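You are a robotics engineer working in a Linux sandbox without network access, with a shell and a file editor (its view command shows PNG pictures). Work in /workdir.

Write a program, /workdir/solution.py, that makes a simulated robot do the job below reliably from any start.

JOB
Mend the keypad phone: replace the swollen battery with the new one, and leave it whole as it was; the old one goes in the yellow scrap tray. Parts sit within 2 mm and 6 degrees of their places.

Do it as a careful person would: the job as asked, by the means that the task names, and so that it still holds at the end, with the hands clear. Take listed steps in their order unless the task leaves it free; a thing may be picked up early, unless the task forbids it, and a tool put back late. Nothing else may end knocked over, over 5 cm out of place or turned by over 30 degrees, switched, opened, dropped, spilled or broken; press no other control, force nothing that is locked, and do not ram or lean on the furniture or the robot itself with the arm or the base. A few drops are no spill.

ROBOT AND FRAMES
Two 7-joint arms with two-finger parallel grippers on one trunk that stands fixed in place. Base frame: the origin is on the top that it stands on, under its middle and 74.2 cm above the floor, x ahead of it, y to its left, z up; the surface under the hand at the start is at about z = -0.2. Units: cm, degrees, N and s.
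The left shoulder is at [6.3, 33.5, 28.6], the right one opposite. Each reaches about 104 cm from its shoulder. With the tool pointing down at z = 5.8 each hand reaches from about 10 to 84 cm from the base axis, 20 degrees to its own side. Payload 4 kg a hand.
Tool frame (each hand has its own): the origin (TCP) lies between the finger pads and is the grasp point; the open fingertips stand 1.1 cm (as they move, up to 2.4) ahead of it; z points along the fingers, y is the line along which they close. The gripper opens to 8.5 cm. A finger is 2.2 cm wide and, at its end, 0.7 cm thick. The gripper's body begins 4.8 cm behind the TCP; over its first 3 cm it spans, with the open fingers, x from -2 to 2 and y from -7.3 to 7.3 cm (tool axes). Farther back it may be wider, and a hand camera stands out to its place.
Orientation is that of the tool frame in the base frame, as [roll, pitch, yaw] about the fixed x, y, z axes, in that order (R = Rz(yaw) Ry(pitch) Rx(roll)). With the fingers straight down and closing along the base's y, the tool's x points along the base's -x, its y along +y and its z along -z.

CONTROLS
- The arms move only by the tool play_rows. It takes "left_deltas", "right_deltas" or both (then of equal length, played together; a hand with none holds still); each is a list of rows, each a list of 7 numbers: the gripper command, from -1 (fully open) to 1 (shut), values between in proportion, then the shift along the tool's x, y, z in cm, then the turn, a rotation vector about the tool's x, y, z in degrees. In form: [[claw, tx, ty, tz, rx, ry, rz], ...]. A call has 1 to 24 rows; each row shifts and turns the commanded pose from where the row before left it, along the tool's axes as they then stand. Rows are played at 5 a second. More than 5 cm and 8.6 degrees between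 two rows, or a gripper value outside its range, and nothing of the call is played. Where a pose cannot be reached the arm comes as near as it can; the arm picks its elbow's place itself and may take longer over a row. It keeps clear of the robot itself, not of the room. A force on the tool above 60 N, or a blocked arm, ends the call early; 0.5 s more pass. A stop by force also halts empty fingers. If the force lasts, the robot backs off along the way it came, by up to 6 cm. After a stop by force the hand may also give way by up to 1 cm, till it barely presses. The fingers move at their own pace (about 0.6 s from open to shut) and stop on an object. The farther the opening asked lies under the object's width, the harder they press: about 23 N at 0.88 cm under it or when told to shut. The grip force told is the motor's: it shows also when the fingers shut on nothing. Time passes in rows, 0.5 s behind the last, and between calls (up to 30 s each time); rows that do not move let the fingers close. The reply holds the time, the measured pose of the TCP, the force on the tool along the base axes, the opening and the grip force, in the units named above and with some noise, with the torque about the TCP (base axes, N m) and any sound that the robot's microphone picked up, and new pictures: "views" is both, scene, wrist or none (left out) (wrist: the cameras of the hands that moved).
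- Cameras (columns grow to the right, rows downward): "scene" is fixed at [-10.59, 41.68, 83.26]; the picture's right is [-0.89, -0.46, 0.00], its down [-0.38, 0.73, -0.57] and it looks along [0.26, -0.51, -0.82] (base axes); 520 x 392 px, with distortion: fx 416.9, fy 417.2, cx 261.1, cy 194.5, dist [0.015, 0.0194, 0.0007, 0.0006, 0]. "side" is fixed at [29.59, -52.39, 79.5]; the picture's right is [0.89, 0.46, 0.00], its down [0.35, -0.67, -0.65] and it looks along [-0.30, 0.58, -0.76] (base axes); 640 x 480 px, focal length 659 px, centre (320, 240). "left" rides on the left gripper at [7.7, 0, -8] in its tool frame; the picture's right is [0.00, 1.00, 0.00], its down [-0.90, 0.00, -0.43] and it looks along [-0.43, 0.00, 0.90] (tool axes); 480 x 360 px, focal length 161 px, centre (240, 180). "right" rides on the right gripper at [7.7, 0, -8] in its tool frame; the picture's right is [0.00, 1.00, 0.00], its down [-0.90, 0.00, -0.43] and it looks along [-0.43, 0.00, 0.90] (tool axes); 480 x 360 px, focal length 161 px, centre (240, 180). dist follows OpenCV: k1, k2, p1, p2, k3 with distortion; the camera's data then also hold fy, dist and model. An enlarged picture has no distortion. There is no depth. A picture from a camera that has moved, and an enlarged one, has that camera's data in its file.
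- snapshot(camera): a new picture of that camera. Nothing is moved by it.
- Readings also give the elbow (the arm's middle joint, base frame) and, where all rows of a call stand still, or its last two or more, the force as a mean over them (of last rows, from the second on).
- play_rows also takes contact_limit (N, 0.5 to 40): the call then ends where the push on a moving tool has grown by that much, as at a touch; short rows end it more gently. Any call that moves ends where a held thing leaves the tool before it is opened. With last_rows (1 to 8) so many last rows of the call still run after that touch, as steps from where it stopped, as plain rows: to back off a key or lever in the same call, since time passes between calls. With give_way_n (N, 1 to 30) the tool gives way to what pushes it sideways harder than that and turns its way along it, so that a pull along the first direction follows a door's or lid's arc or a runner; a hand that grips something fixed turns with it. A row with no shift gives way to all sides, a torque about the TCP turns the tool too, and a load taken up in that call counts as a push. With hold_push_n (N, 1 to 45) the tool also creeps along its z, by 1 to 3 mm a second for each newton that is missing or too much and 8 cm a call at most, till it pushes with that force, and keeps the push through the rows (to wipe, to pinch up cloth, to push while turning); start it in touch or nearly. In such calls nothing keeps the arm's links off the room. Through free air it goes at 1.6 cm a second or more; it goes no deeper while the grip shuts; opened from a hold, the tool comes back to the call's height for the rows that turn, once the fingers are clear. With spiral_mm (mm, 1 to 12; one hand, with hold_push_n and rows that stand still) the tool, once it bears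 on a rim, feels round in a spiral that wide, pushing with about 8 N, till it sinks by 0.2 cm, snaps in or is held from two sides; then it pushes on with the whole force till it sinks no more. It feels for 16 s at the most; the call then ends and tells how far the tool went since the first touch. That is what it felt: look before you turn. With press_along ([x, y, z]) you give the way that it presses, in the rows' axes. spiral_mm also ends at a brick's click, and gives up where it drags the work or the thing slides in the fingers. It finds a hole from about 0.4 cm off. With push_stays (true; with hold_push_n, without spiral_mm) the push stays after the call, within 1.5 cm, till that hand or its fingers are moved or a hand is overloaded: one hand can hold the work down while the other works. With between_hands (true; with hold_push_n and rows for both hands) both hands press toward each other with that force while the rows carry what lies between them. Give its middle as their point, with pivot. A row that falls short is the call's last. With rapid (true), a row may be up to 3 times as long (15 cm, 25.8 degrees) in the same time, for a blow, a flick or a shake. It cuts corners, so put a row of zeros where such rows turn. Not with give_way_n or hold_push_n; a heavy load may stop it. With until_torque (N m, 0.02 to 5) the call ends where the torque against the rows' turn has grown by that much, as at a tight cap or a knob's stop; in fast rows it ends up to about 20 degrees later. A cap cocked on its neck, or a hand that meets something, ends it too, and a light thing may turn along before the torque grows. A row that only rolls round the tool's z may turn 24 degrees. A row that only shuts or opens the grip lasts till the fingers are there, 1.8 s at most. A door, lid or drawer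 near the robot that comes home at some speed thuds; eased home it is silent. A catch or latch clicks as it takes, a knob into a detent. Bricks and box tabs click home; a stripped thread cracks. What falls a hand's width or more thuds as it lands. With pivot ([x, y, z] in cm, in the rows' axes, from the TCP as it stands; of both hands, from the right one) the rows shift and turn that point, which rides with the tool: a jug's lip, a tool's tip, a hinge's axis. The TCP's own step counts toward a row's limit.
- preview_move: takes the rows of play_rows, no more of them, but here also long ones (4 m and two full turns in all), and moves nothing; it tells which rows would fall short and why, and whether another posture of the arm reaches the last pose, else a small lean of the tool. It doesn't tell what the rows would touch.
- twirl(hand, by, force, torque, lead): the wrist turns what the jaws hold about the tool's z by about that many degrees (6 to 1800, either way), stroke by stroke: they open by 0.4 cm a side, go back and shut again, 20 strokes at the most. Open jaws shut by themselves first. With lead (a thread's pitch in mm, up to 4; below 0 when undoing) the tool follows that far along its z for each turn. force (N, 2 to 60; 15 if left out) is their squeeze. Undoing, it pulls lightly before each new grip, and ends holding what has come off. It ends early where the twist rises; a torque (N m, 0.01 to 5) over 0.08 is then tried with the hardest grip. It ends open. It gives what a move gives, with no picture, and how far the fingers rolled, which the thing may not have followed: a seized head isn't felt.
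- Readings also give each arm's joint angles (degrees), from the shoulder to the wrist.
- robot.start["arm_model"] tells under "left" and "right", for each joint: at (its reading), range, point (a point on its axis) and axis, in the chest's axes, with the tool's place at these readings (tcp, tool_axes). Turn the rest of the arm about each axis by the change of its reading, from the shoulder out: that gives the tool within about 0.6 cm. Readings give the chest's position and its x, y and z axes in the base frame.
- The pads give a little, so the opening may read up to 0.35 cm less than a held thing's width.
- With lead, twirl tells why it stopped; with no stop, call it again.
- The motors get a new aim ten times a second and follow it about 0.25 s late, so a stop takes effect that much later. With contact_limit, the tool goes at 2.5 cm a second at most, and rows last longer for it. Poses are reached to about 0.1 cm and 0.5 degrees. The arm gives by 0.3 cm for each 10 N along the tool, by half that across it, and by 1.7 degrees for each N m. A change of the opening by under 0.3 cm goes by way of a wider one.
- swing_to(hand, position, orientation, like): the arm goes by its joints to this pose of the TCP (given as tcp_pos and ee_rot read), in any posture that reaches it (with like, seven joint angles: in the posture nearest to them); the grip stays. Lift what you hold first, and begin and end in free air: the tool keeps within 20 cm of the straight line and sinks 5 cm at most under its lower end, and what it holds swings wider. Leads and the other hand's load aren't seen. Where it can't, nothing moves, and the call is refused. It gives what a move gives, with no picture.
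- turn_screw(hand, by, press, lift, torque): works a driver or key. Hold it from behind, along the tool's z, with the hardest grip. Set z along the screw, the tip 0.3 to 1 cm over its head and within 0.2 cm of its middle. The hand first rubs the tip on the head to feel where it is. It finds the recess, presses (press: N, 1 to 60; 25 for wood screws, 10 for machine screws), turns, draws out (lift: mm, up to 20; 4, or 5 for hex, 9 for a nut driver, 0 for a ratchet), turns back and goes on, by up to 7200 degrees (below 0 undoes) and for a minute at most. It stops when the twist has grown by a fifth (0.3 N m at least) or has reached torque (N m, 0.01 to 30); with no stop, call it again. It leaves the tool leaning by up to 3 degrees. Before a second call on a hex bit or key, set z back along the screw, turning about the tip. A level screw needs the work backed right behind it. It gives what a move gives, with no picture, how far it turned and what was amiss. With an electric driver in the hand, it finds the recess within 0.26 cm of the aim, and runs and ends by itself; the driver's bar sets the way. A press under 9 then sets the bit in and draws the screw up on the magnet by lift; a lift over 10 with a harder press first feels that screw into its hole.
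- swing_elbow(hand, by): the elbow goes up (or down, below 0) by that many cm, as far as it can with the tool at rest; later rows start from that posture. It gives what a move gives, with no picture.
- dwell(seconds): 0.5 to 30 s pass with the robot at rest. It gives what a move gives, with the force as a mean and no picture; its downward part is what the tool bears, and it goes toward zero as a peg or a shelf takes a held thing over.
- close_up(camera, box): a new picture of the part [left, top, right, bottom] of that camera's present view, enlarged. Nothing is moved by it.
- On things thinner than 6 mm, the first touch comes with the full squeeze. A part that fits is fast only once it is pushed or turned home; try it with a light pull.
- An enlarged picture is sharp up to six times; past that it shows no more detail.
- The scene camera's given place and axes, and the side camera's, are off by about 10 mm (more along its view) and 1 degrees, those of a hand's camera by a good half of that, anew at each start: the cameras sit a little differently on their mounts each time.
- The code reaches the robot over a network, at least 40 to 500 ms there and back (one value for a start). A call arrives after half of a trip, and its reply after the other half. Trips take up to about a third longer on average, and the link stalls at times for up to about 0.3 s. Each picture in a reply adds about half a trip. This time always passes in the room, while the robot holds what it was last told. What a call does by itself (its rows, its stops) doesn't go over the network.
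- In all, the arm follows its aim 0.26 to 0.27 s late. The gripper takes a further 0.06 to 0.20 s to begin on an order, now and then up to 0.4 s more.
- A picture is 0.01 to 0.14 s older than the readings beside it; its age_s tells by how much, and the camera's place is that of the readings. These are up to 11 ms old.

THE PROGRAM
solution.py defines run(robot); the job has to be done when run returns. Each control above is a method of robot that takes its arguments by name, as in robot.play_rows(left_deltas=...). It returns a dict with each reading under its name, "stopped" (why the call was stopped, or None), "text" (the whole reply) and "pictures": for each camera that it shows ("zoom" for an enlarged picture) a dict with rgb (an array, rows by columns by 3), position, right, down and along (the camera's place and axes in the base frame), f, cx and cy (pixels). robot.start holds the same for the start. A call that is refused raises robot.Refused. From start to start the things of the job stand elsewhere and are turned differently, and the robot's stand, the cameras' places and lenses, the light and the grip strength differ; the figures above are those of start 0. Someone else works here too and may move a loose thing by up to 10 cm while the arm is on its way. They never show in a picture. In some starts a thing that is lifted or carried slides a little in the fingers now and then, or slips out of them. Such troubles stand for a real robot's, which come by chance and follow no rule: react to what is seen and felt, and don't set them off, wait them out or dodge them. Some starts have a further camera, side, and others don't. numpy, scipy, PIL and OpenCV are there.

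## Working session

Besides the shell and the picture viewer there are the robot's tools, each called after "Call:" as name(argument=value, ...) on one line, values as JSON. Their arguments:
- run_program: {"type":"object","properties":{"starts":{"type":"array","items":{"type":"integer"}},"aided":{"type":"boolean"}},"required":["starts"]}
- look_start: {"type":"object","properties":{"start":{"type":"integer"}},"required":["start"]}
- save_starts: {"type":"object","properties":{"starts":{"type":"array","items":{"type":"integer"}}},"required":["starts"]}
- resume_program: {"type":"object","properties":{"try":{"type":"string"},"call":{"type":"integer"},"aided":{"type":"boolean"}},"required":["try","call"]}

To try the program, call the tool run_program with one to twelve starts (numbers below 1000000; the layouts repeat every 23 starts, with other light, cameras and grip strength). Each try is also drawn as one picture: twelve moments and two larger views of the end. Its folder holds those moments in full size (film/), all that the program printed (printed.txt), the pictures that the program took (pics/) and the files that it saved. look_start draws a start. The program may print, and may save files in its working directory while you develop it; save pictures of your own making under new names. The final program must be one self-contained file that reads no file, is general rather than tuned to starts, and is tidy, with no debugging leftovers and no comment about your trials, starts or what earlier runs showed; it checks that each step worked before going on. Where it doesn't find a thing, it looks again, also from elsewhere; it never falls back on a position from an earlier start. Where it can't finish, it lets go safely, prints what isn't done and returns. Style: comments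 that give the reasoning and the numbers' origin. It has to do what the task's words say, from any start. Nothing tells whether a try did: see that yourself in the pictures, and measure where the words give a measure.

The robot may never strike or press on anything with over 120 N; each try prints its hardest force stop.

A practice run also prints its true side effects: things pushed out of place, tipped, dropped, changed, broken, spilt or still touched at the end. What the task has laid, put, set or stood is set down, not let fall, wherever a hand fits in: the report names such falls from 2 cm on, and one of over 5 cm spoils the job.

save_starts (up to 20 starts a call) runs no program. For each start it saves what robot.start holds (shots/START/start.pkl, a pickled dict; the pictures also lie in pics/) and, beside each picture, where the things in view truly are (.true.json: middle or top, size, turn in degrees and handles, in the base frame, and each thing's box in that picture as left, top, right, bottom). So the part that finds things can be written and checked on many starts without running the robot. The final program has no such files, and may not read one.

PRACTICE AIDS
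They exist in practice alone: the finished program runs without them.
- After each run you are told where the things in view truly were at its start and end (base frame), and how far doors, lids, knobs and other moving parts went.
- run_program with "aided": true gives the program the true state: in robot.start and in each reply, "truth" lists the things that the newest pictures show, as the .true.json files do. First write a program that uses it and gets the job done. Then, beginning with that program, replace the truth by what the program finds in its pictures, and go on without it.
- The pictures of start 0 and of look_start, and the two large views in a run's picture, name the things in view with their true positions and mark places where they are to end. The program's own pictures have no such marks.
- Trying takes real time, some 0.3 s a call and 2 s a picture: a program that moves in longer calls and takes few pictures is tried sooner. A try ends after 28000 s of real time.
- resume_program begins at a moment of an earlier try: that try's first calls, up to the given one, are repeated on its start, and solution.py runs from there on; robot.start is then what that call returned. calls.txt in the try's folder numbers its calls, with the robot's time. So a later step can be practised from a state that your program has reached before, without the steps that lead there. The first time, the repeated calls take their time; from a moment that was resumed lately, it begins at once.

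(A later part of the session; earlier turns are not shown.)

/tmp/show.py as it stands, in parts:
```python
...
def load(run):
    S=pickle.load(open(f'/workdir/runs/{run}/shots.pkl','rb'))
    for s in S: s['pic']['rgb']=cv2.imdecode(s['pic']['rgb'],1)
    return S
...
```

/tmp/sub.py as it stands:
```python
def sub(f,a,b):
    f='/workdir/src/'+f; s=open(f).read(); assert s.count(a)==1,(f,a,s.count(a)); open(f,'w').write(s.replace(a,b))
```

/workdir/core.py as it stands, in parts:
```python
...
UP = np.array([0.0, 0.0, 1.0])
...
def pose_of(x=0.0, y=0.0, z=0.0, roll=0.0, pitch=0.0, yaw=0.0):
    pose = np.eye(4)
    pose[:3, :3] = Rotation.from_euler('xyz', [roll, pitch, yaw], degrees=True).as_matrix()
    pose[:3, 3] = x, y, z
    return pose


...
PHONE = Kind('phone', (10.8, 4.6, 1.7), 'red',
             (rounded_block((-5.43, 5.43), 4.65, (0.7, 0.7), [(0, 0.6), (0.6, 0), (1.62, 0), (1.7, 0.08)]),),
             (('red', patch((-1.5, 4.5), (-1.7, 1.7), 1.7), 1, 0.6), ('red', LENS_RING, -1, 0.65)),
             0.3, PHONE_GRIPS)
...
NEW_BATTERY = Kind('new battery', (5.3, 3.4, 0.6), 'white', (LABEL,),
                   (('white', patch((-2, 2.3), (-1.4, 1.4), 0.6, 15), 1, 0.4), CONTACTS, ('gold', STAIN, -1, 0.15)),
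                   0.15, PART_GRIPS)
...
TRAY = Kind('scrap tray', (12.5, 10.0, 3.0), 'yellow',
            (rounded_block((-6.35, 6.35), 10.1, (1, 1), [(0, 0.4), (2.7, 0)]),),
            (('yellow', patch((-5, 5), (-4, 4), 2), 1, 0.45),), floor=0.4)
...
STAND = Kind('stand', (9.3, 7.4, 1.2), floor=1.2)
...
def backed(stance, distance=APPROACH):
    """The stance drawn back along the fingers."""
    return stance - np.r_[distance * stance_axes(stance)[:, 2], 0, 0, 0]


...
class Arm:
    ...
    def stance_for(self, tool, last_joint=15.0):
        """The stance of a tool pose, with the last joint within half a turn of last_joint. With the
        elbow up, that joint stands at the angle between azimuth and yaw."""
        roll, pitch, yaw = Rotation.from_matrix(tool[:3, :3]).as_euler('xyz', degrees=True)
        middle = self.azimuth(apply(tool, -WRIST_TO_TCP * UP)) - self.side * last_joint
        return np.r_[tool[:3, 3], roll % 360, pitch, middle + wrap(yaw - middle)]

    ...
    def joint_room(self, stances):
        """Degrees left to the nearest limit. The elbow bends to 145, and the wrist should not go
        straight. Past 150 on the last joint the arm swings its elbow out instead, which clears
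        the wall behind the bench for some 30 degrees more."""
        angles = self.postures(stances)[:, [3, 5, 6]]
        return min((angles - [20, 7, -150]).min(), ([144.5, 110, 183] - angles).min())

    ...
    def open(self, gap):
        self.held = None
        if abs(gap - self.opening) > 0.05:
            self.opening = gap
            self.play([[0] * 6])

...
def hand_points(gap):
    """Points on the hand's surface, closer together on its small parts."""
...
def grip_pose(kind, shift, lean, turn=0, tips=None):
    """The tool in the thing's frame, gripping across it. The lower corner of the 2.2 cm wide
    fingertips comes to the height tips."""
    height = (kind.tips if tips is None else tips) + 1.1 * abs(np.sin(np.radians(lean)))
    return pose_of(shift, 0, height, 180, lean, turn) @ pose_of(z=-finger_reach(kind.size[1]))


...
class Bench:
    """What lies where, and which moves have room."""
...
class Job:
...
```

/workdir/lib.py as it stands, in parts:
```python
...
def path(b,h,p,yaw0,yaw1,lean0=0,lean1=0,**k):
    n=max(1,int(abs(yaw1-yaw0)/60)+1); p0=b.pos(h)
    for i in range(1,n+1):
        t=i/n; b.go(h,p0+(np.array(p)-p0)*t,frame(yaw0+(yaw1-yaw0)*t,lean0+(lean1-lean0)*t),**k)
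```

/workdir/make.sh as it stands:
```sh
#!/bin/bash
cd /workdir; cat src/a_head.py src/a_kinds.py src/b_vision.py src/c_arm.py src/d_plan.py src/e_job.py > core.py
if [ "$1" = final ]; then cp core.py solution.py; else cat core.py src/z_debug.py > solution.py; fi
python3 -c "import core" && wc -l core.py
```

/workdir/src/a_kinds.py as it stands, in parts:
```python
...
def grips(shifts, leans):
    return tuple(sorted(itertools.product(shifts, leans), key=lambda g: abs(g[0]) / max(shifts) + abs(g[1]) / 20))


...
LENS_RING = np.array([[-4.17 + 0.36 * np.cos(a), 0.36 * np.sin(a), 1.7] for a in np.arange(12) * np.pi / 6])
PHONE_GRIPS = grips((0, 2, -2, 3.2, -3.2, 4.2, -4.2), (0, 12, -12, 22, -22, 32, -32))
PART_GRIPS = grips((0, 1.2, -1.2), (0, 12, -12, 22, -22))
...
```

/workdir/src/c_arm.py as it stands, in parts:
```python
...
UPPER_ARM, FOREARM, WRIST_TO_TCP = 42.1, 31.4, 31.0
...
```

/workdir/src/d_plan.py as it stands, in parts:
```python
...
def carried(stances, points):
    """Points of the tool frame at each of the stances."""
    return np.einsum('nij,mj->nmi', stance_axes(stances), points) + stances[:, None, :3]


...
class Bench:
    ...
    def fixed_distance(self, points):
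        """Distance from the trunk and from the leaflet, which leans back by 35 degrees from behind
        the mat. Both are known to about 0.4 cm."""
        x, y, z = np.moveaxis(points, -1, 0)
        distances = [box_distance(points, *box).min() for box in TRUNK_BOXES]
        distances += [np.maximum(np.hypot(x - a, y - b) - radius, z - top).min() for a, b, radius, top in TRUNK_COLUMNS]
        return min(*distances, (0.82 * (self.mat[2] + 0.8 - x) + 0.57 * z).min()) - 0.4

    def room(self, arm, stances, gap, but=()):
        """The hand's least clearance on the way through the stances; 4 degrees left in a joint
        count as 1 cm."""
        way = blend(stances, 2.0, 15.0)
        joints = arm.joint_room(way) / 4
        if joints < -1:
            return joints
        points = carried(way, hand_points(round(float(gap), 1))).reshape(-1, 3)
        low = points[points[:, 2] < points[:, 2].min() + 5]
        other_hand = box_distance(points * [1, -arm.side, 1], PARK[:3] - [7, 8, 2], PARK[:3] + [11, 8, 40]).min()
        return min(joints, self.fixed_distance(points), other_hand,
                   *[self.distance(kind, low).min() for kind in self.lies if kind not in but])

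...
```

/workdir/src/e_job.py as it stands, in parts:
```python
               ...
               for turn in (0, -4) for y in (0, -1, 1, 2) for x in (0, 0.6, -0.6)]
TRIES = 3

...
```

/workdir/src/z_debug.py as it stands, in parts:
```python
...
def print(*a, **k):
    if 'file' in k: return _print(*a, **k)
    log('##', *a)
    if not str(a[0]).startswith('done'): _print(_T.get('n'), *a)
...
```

```bash
cd /workdir; ls runs | tail -8; cat /tmp/l.sh; cat /tmp/p.py; cat /tmp/sub.py; cat /tmp/show.py; R=$(ls -d runs/029*51*); tail -30 $R/log.txt | cut -c1-260
```

```text
026_start46
026_start49
026_start51
027_start46
028_start46
029_start46
029_start49
029_start51
#!/bin/bash
# run from to
awk -v a=$2 -v b=$3 '/^  [0-9]+ /{n=$1} n>=a&&n<=b' /workdir/runs/$1/log.txt | sed -e 's/ hardest press.*//' -e 's/ play_//' -e 's/|J.*|ex/|ex/' -e 's/stopped in row \([0-9]*\) ([a-z]* hand):/\1/' | cut -c1-${4:-170}
import sys,json,time; sys.path.insert(0,'/workdir')
from core import *
import core,pickle
np.set_printoptions(precision=1,suppress=True,linewidth=200)
class R: pass
for s in range(23):
    R.start=pickle.load(open(f'/workdir/shots/{s}/start.pkl','rb')); job=Job(R); T={}
    for c in('scene','side','left','right'):
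        t=json.load(open(f'/workdir/shots/{s}/pics/000_{c}.true.json')); t=t if isinstance(t,list) else t.get('things',t)
        for x in t: T[x['name']]=x
    b=job.bench=Bench((-2.5,-27.3,22.7,28)); ph=T['red keypad phone']; tr=T.get('scrap') or dict(top=T['yellow scrap tray']['centre'],yaw=T['yellow scrap tray']['yaw']) if ('scrap' in T or 'yellow scrap tray' in T) else dict(top=[9.2,18.5],yaw=-116)
    b.lies={PHONE:pose_of(*ph['centre'][:2],yaw=ph['yaw']),TRAY:pose_of(*tr['top'][:2],yaw=tr['yaw']),NEW_BATTERY:pose_of(12.5,-17,1.2,yaw=-90),Kind('stand',(9.3,7.4,1.2)):pose_of(12.5,-17,yaw=-90)}
    t0=time.time(); free=[p for p in WORK_PLACES if b.is_free(PHONE,p,1.0)]; good=list(itertools.islice((p for p in free if job.suits(p,ROOMY)),2))
    home=b.lies[PHONE]; m=b.plan(PHONE,good,[job.left,job.right]); 
    def d(m): return m and (m.arm.name[0],m.grip[:3,3],Rotation.from_matrix(m.grip[:3,:3]).as_euler('xyz',degrees=True)[1:],m.goal[:2,3],round(heading(m.goal)))
    print(s,home[:2,3],ph['yaw'],job.suits(home,TIGHT),len(good),*(d(m) or [None]),'%.1fs'%(time.time()-t0),end=' ')
    if m is None: print(); continue
    class A: pass
    arm=m.arm; hov=backed(arm.stance_for(home@m.grip)); arm.opening=5.7
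    for a,g in ((mirrored(LOOKOUTS[0],arm),hov),(hov,mirrored(LOOKOUTS[0],arm))):
        type(arm).stance=property(lambda s:a)
        try: w=b.free_way(arm,g); print('way%d %.1f'%(len(w),b.room(arm,[a,*w],5.7)),end=' ')
        except Setback: print('NOWAY',end=' ')
    b.lies[PHONE]=m.goal; m2=b.plan(PHONE,[home],[job.left,job.right]); print('back',m2 and m2.arm.name[0],end=' ')
    b.lies[OPEN_PHONE]=b.lies.pop(PHONE); here=m.goal@COVER_SEAT; grip=np.linalg.inv(COVER_SEAT)@PULL_GRIP; arm=job.right; t0=time.time()
    for place in b.free_places(COVER,here,1.5,(0,-30,30,-60,60,-90,90)):
        if b.room_to_grip(arm,COVER,place,grip_pose(COVER,0,0,heading(grip)))>ROOMY and b.can_carry(arm,COVER,grip,arm.stance_for(here@grip),place,ROOMY):
            print('cover',place[:2,3],round(heading(place)),'%.1fs'%(time.time()-t0)); break
    else: print('NO COVER PLACE')
def sub(f,a,b):
    f='/workdir/src/'+f; s=open(f).read(); assert s.count(a)==1,(f,a,s.count(a)); open(f,'w').write(s.replace(a,b))
import sys,pickle; sys.path.insert(0,'/workdir')
from core import *
import core
KINDS={k.name:k for k in (PHONE,OPEN_PHONE,COVER,NEW_BATTERY,OLD_BATTERY,TRAY)}
def load(run):
    S=pickle.load(open(f'/workdir/runs/{run}/shots.pkl','rb'))
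    for s in S: s['pic']['rgb']=cv2.imdecode(s['pic']['rgb'],1)
    return S
def view(s): return View(s['pic'],s['tool'],s['gap'],s['mount'])
def draw(s,fits=None,img=None,k=1):
    v=view(s); im=(s['pic']['rgb'][...,::-1] if img is None else img).copy(); im=cv2.resize(im,None,fx=k,fy=k,interpolation=cv2.INTER_CUBIC)
    for name,pose in (s['fits'] if fits is None else fits):
        if pose is None: continue
        for p in v.project(apply(pose,v.outline(KINDS[name],pose)[0])): cv2.circle(im,tuple(int(x) for x in p*k),1,(0,255,0),-1)
    return im
def sheet(ims,cols=3,w=480,out='/tmp/m.png'):
    ims=[cv2.resize(i,(w,w*3//4),interpolation=cv2.INTER_AREA) for i in ims]
    ims+= [0*ims[0]]*(-len(ims)%cols)
    cv2.imwrite(out,np.vstack([np.hstack(ims[i:i+cols]) for i in range(0,len(ims),cols)]))
if __name__=='__main__':
    S=load(sys.argv[1]); ims=[]
    for n in sys.argv[2:]:
        im=draw(S[int(n)]); cv2.putText(im,n,(5,25),0,.9,(255,255,255),2); ims.append(im)
    sheet(ims,cols=min(3,len(ims)) if len(ims)!=4 else 2,w=480 if len(ims)>4 or len(ims)==3 else 640)
    SEE phone (9.98 -0.53 0.98 | -3.0 -3.5 -91.2) TRUE (9.9 -0.4 0.0 | tilt 0 yaw -93.0) match 0.99 signs [1.   0.51]
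    CAL (0.08 -0.37 0.76 | -0.4 -0.4 -0.1) (9.92 -0.30 0.00 | 0.0 0.0 -92.7) TRUE (9.9 -0.4 0.0 | tilt 0 yaw -93.0) misfit 0.071
  18 40s l play_ 16.98 2.08 26.02 | -179.7 0.1 179.7 |F -0.8 |g 8.52 0.1 |J 66 5 -3 109 0 64 109 |ex 8 
  19 LOOK #8 phone
    SEE phone (9.93 -0.30 0.00 | 0.0 -0.0 -92.6) TRUE (9.9 -0.4 0.0 | tilt 0 yaw -93.0) match 1.00 signs [1.   0.28]
    FIT phone (9.93 -0.30 0.00 | 0.0 -0.0 -92.6) from (9.93 -0.30 0.00 | 0.0 0.0 -92.6) TRUE (9.9 -0.4 0.0 | tilt 0 yaw -93.0) match 1.00 shows 0.37
  20 42s l play_ 17.05 1.96 26.05 | 180.0 -0.2 -179.7 |F 0.8 |g 8.52 0.0 |J 66 6 -3 109 0 64 109 |ex 8 
  21 LOOK #9 None
  22 LOOK #10 scrap tray
    SEE scrap tray (4.85 14.62 0.04 | 0.0 -0.0 76.1) TRUE (4.8 14.5 0.0 | tilt 0 yaw -104.0) match 0.87 signs [0.94]
    FIT scrap tray (4.84 14.65 0.00 | 0.0 -0.0 76.1) from (4.85 14.62 0.00 | 0.0 0.0 76.1) TRUE (4.8 14.5 0.0 | tilt 0 yaw -104.0) match 0.84 shows 0.48
  23 45s l play_ 17.05 2.0 26.01 | -179.7 0.0 179.8 |F -0.1 |g 8.52 0.0 |J 66 6 -3 109 0 64 109 |ex 8 
  24 LOOK #11 None
  25 LOOK #12 new battery
    SEE new battery (12.51 -16.92 1.19 | 0.0 0.0 -89.9) TRUE (12.5 -17.0 1.2 | tilt 0 yaw -90.0) match 1.00 signs [0.98 0.9  0.  ]
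  26 LOOK #13 None
## done: find the things
    PLAN ('left', '(5.35 0.00 2.72 | 180.0 32.0 0.0)', '(17.20 -4.80 0.00 | 0.0 0.0 -115.0)') 2.0s
  27 51s l play_ 17.06 1.99 26.03 | -179.7 0.1 179.9 |F 0.0 |g 5.72 0.1 |J 66 6 -3 109 0 64 109 |ex 8 
  28 57s l play_ 9.55 -8.72 9.35 | 179.9 32.4 -92.8 |F 0.9 |g 5.72 0.1 |J 79 53 -15 74 12 86 -4 |ex 13  left hand out of reach, approached as far as the arm can: row 22 (row 22: the arm would meet the other arm; short by 1.7 cm and 0.0 degrees)
## the left arm fell short of its aim
    PLAN ('left', '(5.35 0.00 2.72 | 180.0 32.0 0.0)', '(17.20 -4.80 0.00 | 0.0 0.0 -115.0)') 2.0s
  29 60s l play_ 9.55 -8.72 9.4 | 179.9 32.3 -92.8 |F 0.0 |g 5.72 0.0 |J 79 53 -15 74 12 86 -4 |ex 12  left hand out of reach, approached as far as the arm can: row 1 (row 1: the arm would meet the other arm; short by 1.5 cm and 0.0 degrees)
## the left arm fell short of its aim
    PLAN ('left', '(5.35 0.00 2.72 | 180.0 32.0 0.0)', '(17.20 -4.80 0.00 | 0.0 0.0 -115.0)') 2.0s
  30 63s l play_ 9.55 -8.72 9.4 | 179.9 32.3 -92.8 |F 0.5 |g 5.72 0.1 |J 79 53 -15 74 12 86 -4 |ex 12  left hand out of reach, approached as far as the arm can: row 1 (row 1: the arm would meet the other arm; short by 1.6 cm and 0.0 degrees)
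## the left arm fell short of its aim
## Giving up (3 attempts failed). Not done: take the cover off; put the swollen battery in the tray; put the new battery in; put the cover on; put the phone back; clear the hands away
  31 65s l play_ 19.92 1.91 22.0 | -179.8 0.0 -92.7 |F -0.5 |g 5.72 0.1 |J 48 11 -20 111 5 57 21 |ex 11 
  32 68s l swing 27.98 35.02 27.03 | 179.8 -0.1 0.2 |F -0.1 |g 5.72 0.1 |J -3 -9 1 122 0 67 5 |ex -1 
```

```bash
cd /workdir; cat > /tmp/s.py <<'E'
import sys; sys.path.insert(0,'/tmp')
from sub import sub
sub('d_plan.py',"""        return min(joints, self.fixed_distance(points), other_hand,
""","""        # The parked arm's upper arm stands upright; it and this wrist are each about 10 cm thick.
        other_arm = np.linalg.norm(carried(way, [-WRIST_TO_TCP * UP])[:, 0, :2] - arm.shoulder[:2] * [1, -1], axis=1).min() - 10
        return min(joints, self.fixed_distance(points), other_hand, other_arm,
""")
sub('e_job.py',"TRIES = 3","TRIES = 4")
E
python3 /tmp/s.py; ./make.sh; time python3 /tmp/p.py
```

```text
1259 core.py
0 [12.1 -2.3] -110.0 False 2 l [-4.7 -0.   2.7] [ 12. 180.] [16.6 -4.8] -115 2.0s way1 1.2 way1 1.2 back l cover [17.5  6.7] -115 1.5s
1 [13.4  0.2] -90.0 False 2 r [-4.7 -0.   2.7] [ 12. 180.] [16.6 -4.8] -115 0.7s way3 1.8 way3 1.8 back r cover [17.5  6.7] -115 1.9s
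2 [17.2 -2.8] -110.0 False 2 l [0.  0.  2.5] [0. 0.] [16.6 -4.8] -115 0.2s way1 2.2 way1 2.2 back l cover [ 1.5 14.7] -115 5.3s
3 [17.3  2.4] -125.0 False 2 l [0.  0.  2.5] [0. 0.] [16.6 -4.8] -115 0.2s way1 3.3 way1 3.3 back l cover [17.5  6.7] -115 1.9s
4 [16.2  1.6] -69.0 False 2 l [2.  0.  2.5] [0. 0.] [16.6 -4.8] -115 0.2s way1 1.9 way1 1.9 back l cover [17.5  6.7] -115 1.8s
5 [ 9.9 -0.4] -93.0 False 2 None 1.9s 
6 [14.   6.6] -105.0 False 2 l [0.  0.  2.5] [0. 0.] [16.6 -4.8] -115 0.3s way1 2.3 way1 2.3 back l cover [17.5  6.7] -115 2.0s
7 [10.9 -0.5] -81.0 False 2 l [4.7 0.  2.7] [12.  0.] [16.6 -4.8] -115 0.6s way3 2.2 way3 2.2 back l cover [17.5  6.7] -115 1.8s
8 [11.8 -4.9] -97.0 False 2 l [2.  0.  2.5] [0. 0.] [16.6 -4.8] -115 0.3s way3 1.6 way3 1.6 back l cover [17.5  6.7] -115 2.1s
9 [13.  -3.4] -127.0 False 2 l [-3.7 -0.   2.7] [ 12. 180.] [16.6 -4.8] -115 0.7s way1 2.0 way1 2.0 back l cover [18.5 21.7] -115 5.8s
10 [11.7 -2.5] -61.0 False 2 l [2.  0.  2.5] [0. 0.] [16.6 -4.8] -115 0.3s way3 1.7 way3 1.7 back l cover [18.5  6.7] -115 2.0s
11 [14.9 -1.2] -100.0 False 2 l [4.7 0.  2.7] [12.  0.] [16.6 -4.8] -115 0.8s way1 2.1 way1 2.1 back l cover [ 0.5 20.7] -85 6.4s
12 [11.1 -4.3] -106.0 False 2 l [3.7 0.  2.7] [12.  0.] [16.6 -4.8] -115 0.5s way3 1.6 way3 1.6 back l cover [18.5  6.7] -115 1.7s
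13 [13.5 -1.7] -113.0 False 2 r [-4.7 -0.   2.7] [ 12. 180.] [16.6 -4.8] -115 0.8s way1 2.7 way1 2.7 back r cover [18.5  6.7] -115 2.0s
14 [10.1 -1.5] -95.0 False 2 l [5.  0.  2.7] [22.  0.] [16.6 -4.8] -115 1.9s way4 2.5 way4 2.5 back l cover [17.5  6.7] -115 2.1s
15 [17.1  1.4] -84.0 False 2 l [0.  0.  2.5] [0. 0.] [16.6 -4.8] -115 0.2s way1 2.1 way1 2.1 back l cover [18.5  6.7] -175 3.6s
16 [15.2 -5.5] -95.0 False 2 l [2.  0.  2.5] [0. 0.] [16.6 -4.8] -115 0.2s way1 2.5 way1 2.5 back l cover [ 2.5 12.7] -145 5.6s
17 [12.5  1.6] -96.0 False 2 l [-4.2  0.   2.5] [0. 0.] [16.6 -4.8] -115 0.4s way1 1.8 way1 1.8 back l cover [17.5  6.7] -115 2.2s
18 [12.1  1.7] -117.0 False 2 l [-3.2 -0.   2.5] [  0. 180.] [16.6 -4.8] -115 0.4s way1 2.2 way1 2.2 back l cover [17.5  6.7] -115 2.1s
19 [14.2 -2.7] -111.0 False 2 l [4.7 0.  2.7] [12.  0.] [16.6 -4.8] -115 0.7s way1 1.4 way1 1.4 back l cover [18.5  6.7] -115 2.1s
20 [15.2  4.5] -72.0 False 2 r [-3.2 -0.   2.5] [  0. 180.] [16.6 -4.8] -115 0.5s way1 1.3 way1 1.3 back r cover [17.5  6.7] -115 2.3s
21 [18.9  2.3] -86.0 False 2 l [-3.2  0.   2.5] [0. 0.] [16.6 -4.8] -115 0.3s way1 3.5 way1 3.5 back l cover [17.5  6.7] -115 1.9s
22 [19.2 -1.8] -90.0 False 2 l [0.  0.  2.5] [0. 0.] [16.6 -4.8] -115 1.2s way1 3.8 way1 3.8 back l cover [17.5  6.7] -115 2.0s
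real	1m37.227s
user	1m35.926s
sys	0m0.439s
```

```bash
cd /workdir; cat > /tmp/q.py <<'E'
import sys,json,time; sys.path.insert(0,'/workdir')
from core import *
import core,pickle
np.set_printoptions(precision=1,suppress=True,linewidth=200)
class R: pass
R.start=pickle.load(open(f'/workdir/shots/5/start.pkl','rb')); job=Job(R)
b=job.bench=Bench((-2.5,-27.3,22.7,28))
b.lies={PHONE:pose_of(9.9,-0.4,yaw=-93),TRAY:pose_of(4.8,14.5,yaw=-104),NEW_BATTERY:pose_of(12.5,-17,1.2,yaw=-90),STAND:pose_of(12.5,-17,yaw=-90)}
for arm in (job.left,job.right):
  for sh in (4.2,4.6,-4.2,-4.6):
    for lean in (17,22,27,32,38):
      for turn in (0,180):
        l=lean*np.sign(sh)*(1 if turn==0 else -1)
        st=arm.stance_for(b.lies[PHONE]@grip_pose(PHONE,sh,l,turn))
        out=[]
        for s in (st,backed(st,3),backed(st,6)):
            way=s[None]; pts=carried(way,hand_points(5.7)).reshape(-1,3)
            out.append([arm.joint_room(way)/4,b.fixed_distance(pts),np.linalg.norm(carried(way,[-31*UP])[0,0,:2]-arm.shoulder[:2]*[1,-1])-10])
        if np.min(out[0])>-0.8: print(arm.name,sh,l,turn,*np.array(out))
E
python3 /tmp/q.py; python3 -c "
import pickle;s=pickle.load(open('/workdir/shots/5/start.pkl','rb'));print(s['arm_model']['left'])"
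```

```text
left 4.2 17.0 0 [10.9 -0.5  9. ] [11.5  0.2  8.1] [12.2  1.8  7.2]
left 4.2 -17.0 180 [-0.5 -0.5  9. ] [-0.5  0.2  8.1] [-0.6  1.8  7.2]
left 4.2 22.0 0 [12.3 -0.2  6.3] [11.6  0.7  5.2] [10.4  2.2  4.1]
left 4.2 -22.0 180 [-0.4 -0.2  6.3] [-0.4  0.7  5.2] [-0.5  2.2  4.1]
left 4.2 27.0 0 [11.   0.1  3.7] [9.8 1.3 2.3] [8.5 2.5 1. ]
left 4.2 -27.0 180 [-0.3  0.1  3.7] [-0.3  1.3  2.3] [-0.4  2.5  1. ]
left 4.2 32.0 0 [9.2 0.5 1.2] [ 8.   1.8 -0.4] [ 6.7  2.8 -1.9]
left 4.2 -32.0 180 [-0.3  0.5  1.2] [-0.3  1.8 -0.4] [-0.3  2.8 -1.9]
left 4.6 17.0 0 [11.1 -0.2  8.6] [11.7  0.5  7.7] [12.1  2.1  6.8]
left 4.6 -17.0 180 [-0.5 -0.2  8.6] [-0.5  0.5  7.7] [-0.6  2.1  6.8]
left 4.6 22.0 0 [12.5  0.1  5.9] [11.5  1.1  4.8] [10.3  2.5  3.7]
left 4.6 -22.0 180 [-0.4  0.1  5.9] [-0.4  1.1  4.8] [-0.5  2.5  3.7]
left 4.6 27.0 0 [10.9  0.5  3.3] [9.6 1.6 1.9] [8.4 2.8 0.6]
left 4.6 -27.0 180 [-0.3  0.5  3.3] [-0.3  1.6  1.9] [-0.4  2.8  0.6]
left 4.6 32.0 0 [9.1 0.8 0.8] [ 7.8  2.2 -0.7] [ 6.5  2.4 -2.3]
left 4.6 -32.0 180 [-0.3  0.8  0.8] [-0.3  2.2 -0.7] [-0.3  2.4 -2.3]
right -4.2 -17.0 0 [ 0.3 -0.3 10.1] [0.3 0.4 9.2] [0.2 1.5 8.4]
right -4.2 17.0 180 [10.6 -0.3 10.1] [11.2  0.4  9.2] [11.9  1.5  8.4]
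right -4.2 -22.0 0 [0.3 0.  7.5] [0.3 0.9 6.4] [0.3 2.1 5.4]
right -4.2 22.0 180 [12.   0.   7.5] [11.8  0.9  6.4] [10.6  2.1  5.4]
right -4.2 -27.0 0 [0.3 0.3 5. ] [0.3 1.5 3.7] [0.3 2.6 2.5]
right -4.2 27.0 180 [11.2  0.3  5. ] [10.   1.5  3.7] [8.7 2.6 2.5]
right -4.2 -32.0 0 [0.4 0.7 2.7] [0.3 2.  1.3] [ 0.3  3.1 -0.1]
right -4.2 32.0 180 [9.5 0.7 2.7] [8.2 2.  1.3] [ 6.9  3.1 -0.1]
right -4.2 -38.0 0 [0.4 1.1 0.2] [ 0.4  2.4 -1.3] [ 0.3  1.  -2.6]
right -4.2 38.0 180 [7.3 1.1 0.2] [ 6.   2.4 -1.3] [ 4.7  1.  -2.6]
right -4.6 -17.0 0 [ 0.3 -0.   9.7] [0.3 0.7 8.8] [0.2 1.9 8. ]
right -4.6 17.0 180 [10.8 -0.   9.7] [11.4  0.7  8.8] [12.1  1.9  8. ]
right -4.6 -22.0 0 [0.3 0.3 7.1] [0.3 1.3 6. ] [0.3 2.5 5. ]
right -4.6 22.0 180 [12.2  0.3  7.1] [11.7  1.3  6. ] [10.4  2.5  5. ]
right -4.6 -27.0 0 [0.3 0.7 4.6] [0.3 1.8 3.4] [0.3 3.  2.2]
right -4.6 27.0 180 [11.1  0.7  4.6] [9.9 1.8 3.4] [8.6 3.  2.2]
right -4.6 -32.0 0 [0.4 1.  2.3] [0.3 2.4 0.9] [ 0.3  3.1 -0.4]
right -4.6 32.0 180 [9.3 1.  2.3] [8.  2.4 0.9] [ 6.7  3.1 -0.4]
right -4.6 -38.0 0 [ 0.4  1.4 -0.1] [ 0.4  2.3 -1.6] [ 0.3  0.6 -2.8]
right -4.6 38.0 180 [ 7.2  1.4 -0.1] [ 5.9  2.3 -1.6] [ 4.5  0.6 -2.8]
{'at': [17.58, 10.08, -22.97, 88.76, 3.96, 81.96, 139.22], 'range': [[-175.0, 175.0], [-126.0, 126.0], [-175.0, 175.0], [2.0, 145.0], [-175.0, 175.0], [-117.0, 117.0], [-175.0, 175.0]], 'point': [[6.0, 33.0, -12.83], [6.16, 33.51, 0.0], [9.87, 33.01, 20.72], [12.97, 31.41, 41.47], [28.18, 17.44, 38.6], [36.11, 10.58, 37.12], [36.1, 10.56, 20.38]], 'axis': [[0.0, 0.0, -1.0], [0.302, 0.9533, 0.0], [0.1669, -0.0529, 0.9846], [0.6443, 0.7617, -0.0683], [0.7498, -0.6468, -0.1398], [0.6532, 0.7572, 0.0], [0.0001, -0.0001, -1.0]], 'slides': [False, False, False, False, False, False, False], 'tcp': [36.1, 10.56, 6.17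], 'tool_axes': [[-1.0, 0.0001, -0.0001], [0.0001, 1.0, -0.0001], [0.0001, -0.0001, -1.0]]}
```

```bash
cd /workdir; cat > /tmp/s.py <<'E'
import sys; sys.path.insert(0,'/tmp')
from sub import sub
sub('a_kinds.py',"PHONE_GRIPS = grips((0, 2, -2, 3.2, -3.2, 4.2, -4.2), (0, 12, -12, 22, -22, 32, -32))","PHONE_GRIPS = grips((0, 2, -2, 3.2, -3.2, 4.2, -4.2, 4.6, -4.6), (0, 12, -12, 20, -20, 27, -27))")
E
python3 /tmp/s.py; ./make.sh; time python3 /tmp/p.py | cut -c1-120
```

```text
1259 core.py
0 [12.1 -2.3] -110.0 False 2 l [-4.7 -0.   2.7] [ 12. 180.] [16.6 -4.8] -115 2.5s way1 1.2 way1 1.2 back l cover [17.5  
1 [13.4  0.2] -90.0 False 2 r [-4.7 -0.   2.7] [ 12. 180.] [16.6 -4.8] -115 0.7s way3 1.8 way3 1.8 back r cover [17.5  6
2 [17.2 -2.8] -110.0 False 2 l [0.  0.  2.5] [0. 0.] [16.6 -4.8] -115 0.1s way1 2.2 way1 2.2 back l cover [ 1.5 14.7] -1
3 [17.3  2.4] -125.0 False 2 l [0.  0.  2.5] [0. 0.] [16.6 -4.8] -115 0.2s way1 3.3 way1 3.3 back l cover [17.5  6.7] -1
4 [16.2  1.6] -69.0 False 2 l [2.  0.  2.5] [0. 0.] [16.6 -4.8] -115 0.2s way1 1.9 way1 1.9 back l cover [17.5  6.7] -11
5 [ 9.9 -0.4] -93.0 False 2 r [-5.3 -0.   2.7] [ 20. 180.] [16.6 -4.8] -115 1.9s way3 1.4 way3 1.4 back r cover [17.5  6
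6 [14.   6.6] -105.0 False 2 l [0.  0.  2.5] [0. 0.] [16.6 -4.8] -115 0.2s way1 2.3 way1 2.3 back l cover [17.5  6.7] -1
7 [10.9 -0.5] -81.0 False 2 l [4.7 0.  2.7] [12.  0.] [16.6 -4.8] -115 0.5s way3 2.2 way3 2.2 back l cover [17.5  6.7] -
8 [11.8 -4.9] -97.0 False 2 l [2.  0.  2.5] [0. 0.] [16.6 -4.8] -115 0.2s way3 1.6 way3 1.6 back l cover [17.5  6.7] -11
9 [13.  -3.4] -127.0 False 2 l [-4.6  0.   2.5] [0. 0.] [16.6 -4.8] -115 0.4s way1 1.4 way1 1.4 back l cover [18.5 21.7]
10 [11.7 -2.5] -61.0 False 2 l [2.  0.  2.5] [0. 0.] [16.6 -4.8] -115 0.3s way3 1.7 way3 1.7 back l cover [18.5  6.7] -1
11 [14.9 -1.2] -100.0 False 2 l [4.7 0.  2.7] [12.  0.] [16.6 -4.8] -115 0.8s way1 2.1 way1 2.1 back l cover [ 0.5 20.7]
12 [11.1 -4.3] -106.0 False 2 l [4.6 0.  2.5] [0. 0.] [16.6 -4.8] -115 0.4s way3 2.3 way3 2.3 back l cover [18.5  6.7] -
13 [13.5 -1.7] -113.0 False 2 r [-4.7 -0.   2.7] [ 12. 180.] [16.6 -4.8] -115 1.0s way1 2.7 way1 2.7 back r cover [18.5 
14 [10.1 -1.5] -95.0 False 2 l [5.3 0.  2.7] [20.  0.] [16.6 -4.8] -115 0.9s way3 1.6 way3 1.6 back l cover [17.5  6.7] 
15 [17.1  1.4] -84.0 False 2 l [0.  0.  2.5] [0. 0.] [16.6 -4.8] -115 0.2s way1 2.1 way1 2.1 back l cover [18.5  6.7] -1
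16 [15.2 -5.5] -95.0 False 2 l [2.  0.  2.5] [0. 0.] [16.6 -4.8] -115 0.2s way1 2.5 way1 2.5 back l cover [ 2.5 12.7] -1
17 [12.5  1.6] -96.0 False 2 l [-4.2  0.   2.5] [0. 0.] [16.6 -4.8] -115 0.3s way1 1.8 way1 1.8 back l cover [17.5  6.7]
18 [12.1  1.7] -117.0 False 2 l [-3.2 -0.   2.5] [  0. 180.] [16.6 -4.8] -115 0.3s way1 2.2 way1 2.2 back l cover [17.5 
19 [14.2 -2.7] -111.0 False 2 l [4.7 0.  2.7] [12.  0.] [16.6 -4.8] -115 0.6s way1 1.4 way1 1.4 back l cover [18.5  6.7]
20 [15.2  4.5] -72.0 False 2 r [-3.2 -0.   2.5] [  0. 180.] [16.6 -4.8] -115 0.4s way1 1.3 way1 1.3 back r cover [17.5  
21 [18.9  2.3] -86.0 False 2 l [-3.2  0.   2.5] [0. 0.] [16.6 -4.8] -115 0.3s way1 3.5 way1 3.5 back l cover [17.5  6.7]
22 [19.2 -1.8] -90.0 False 2 l [0.  0.  2.5] [0. 0.] [16.6 -4.8] -115 1.4s way1 3.8 way1 3.8 back l cover [17.5  6.7] -1
real	1m31.800s
user	1m31.327s
sys	0m0.386s
```

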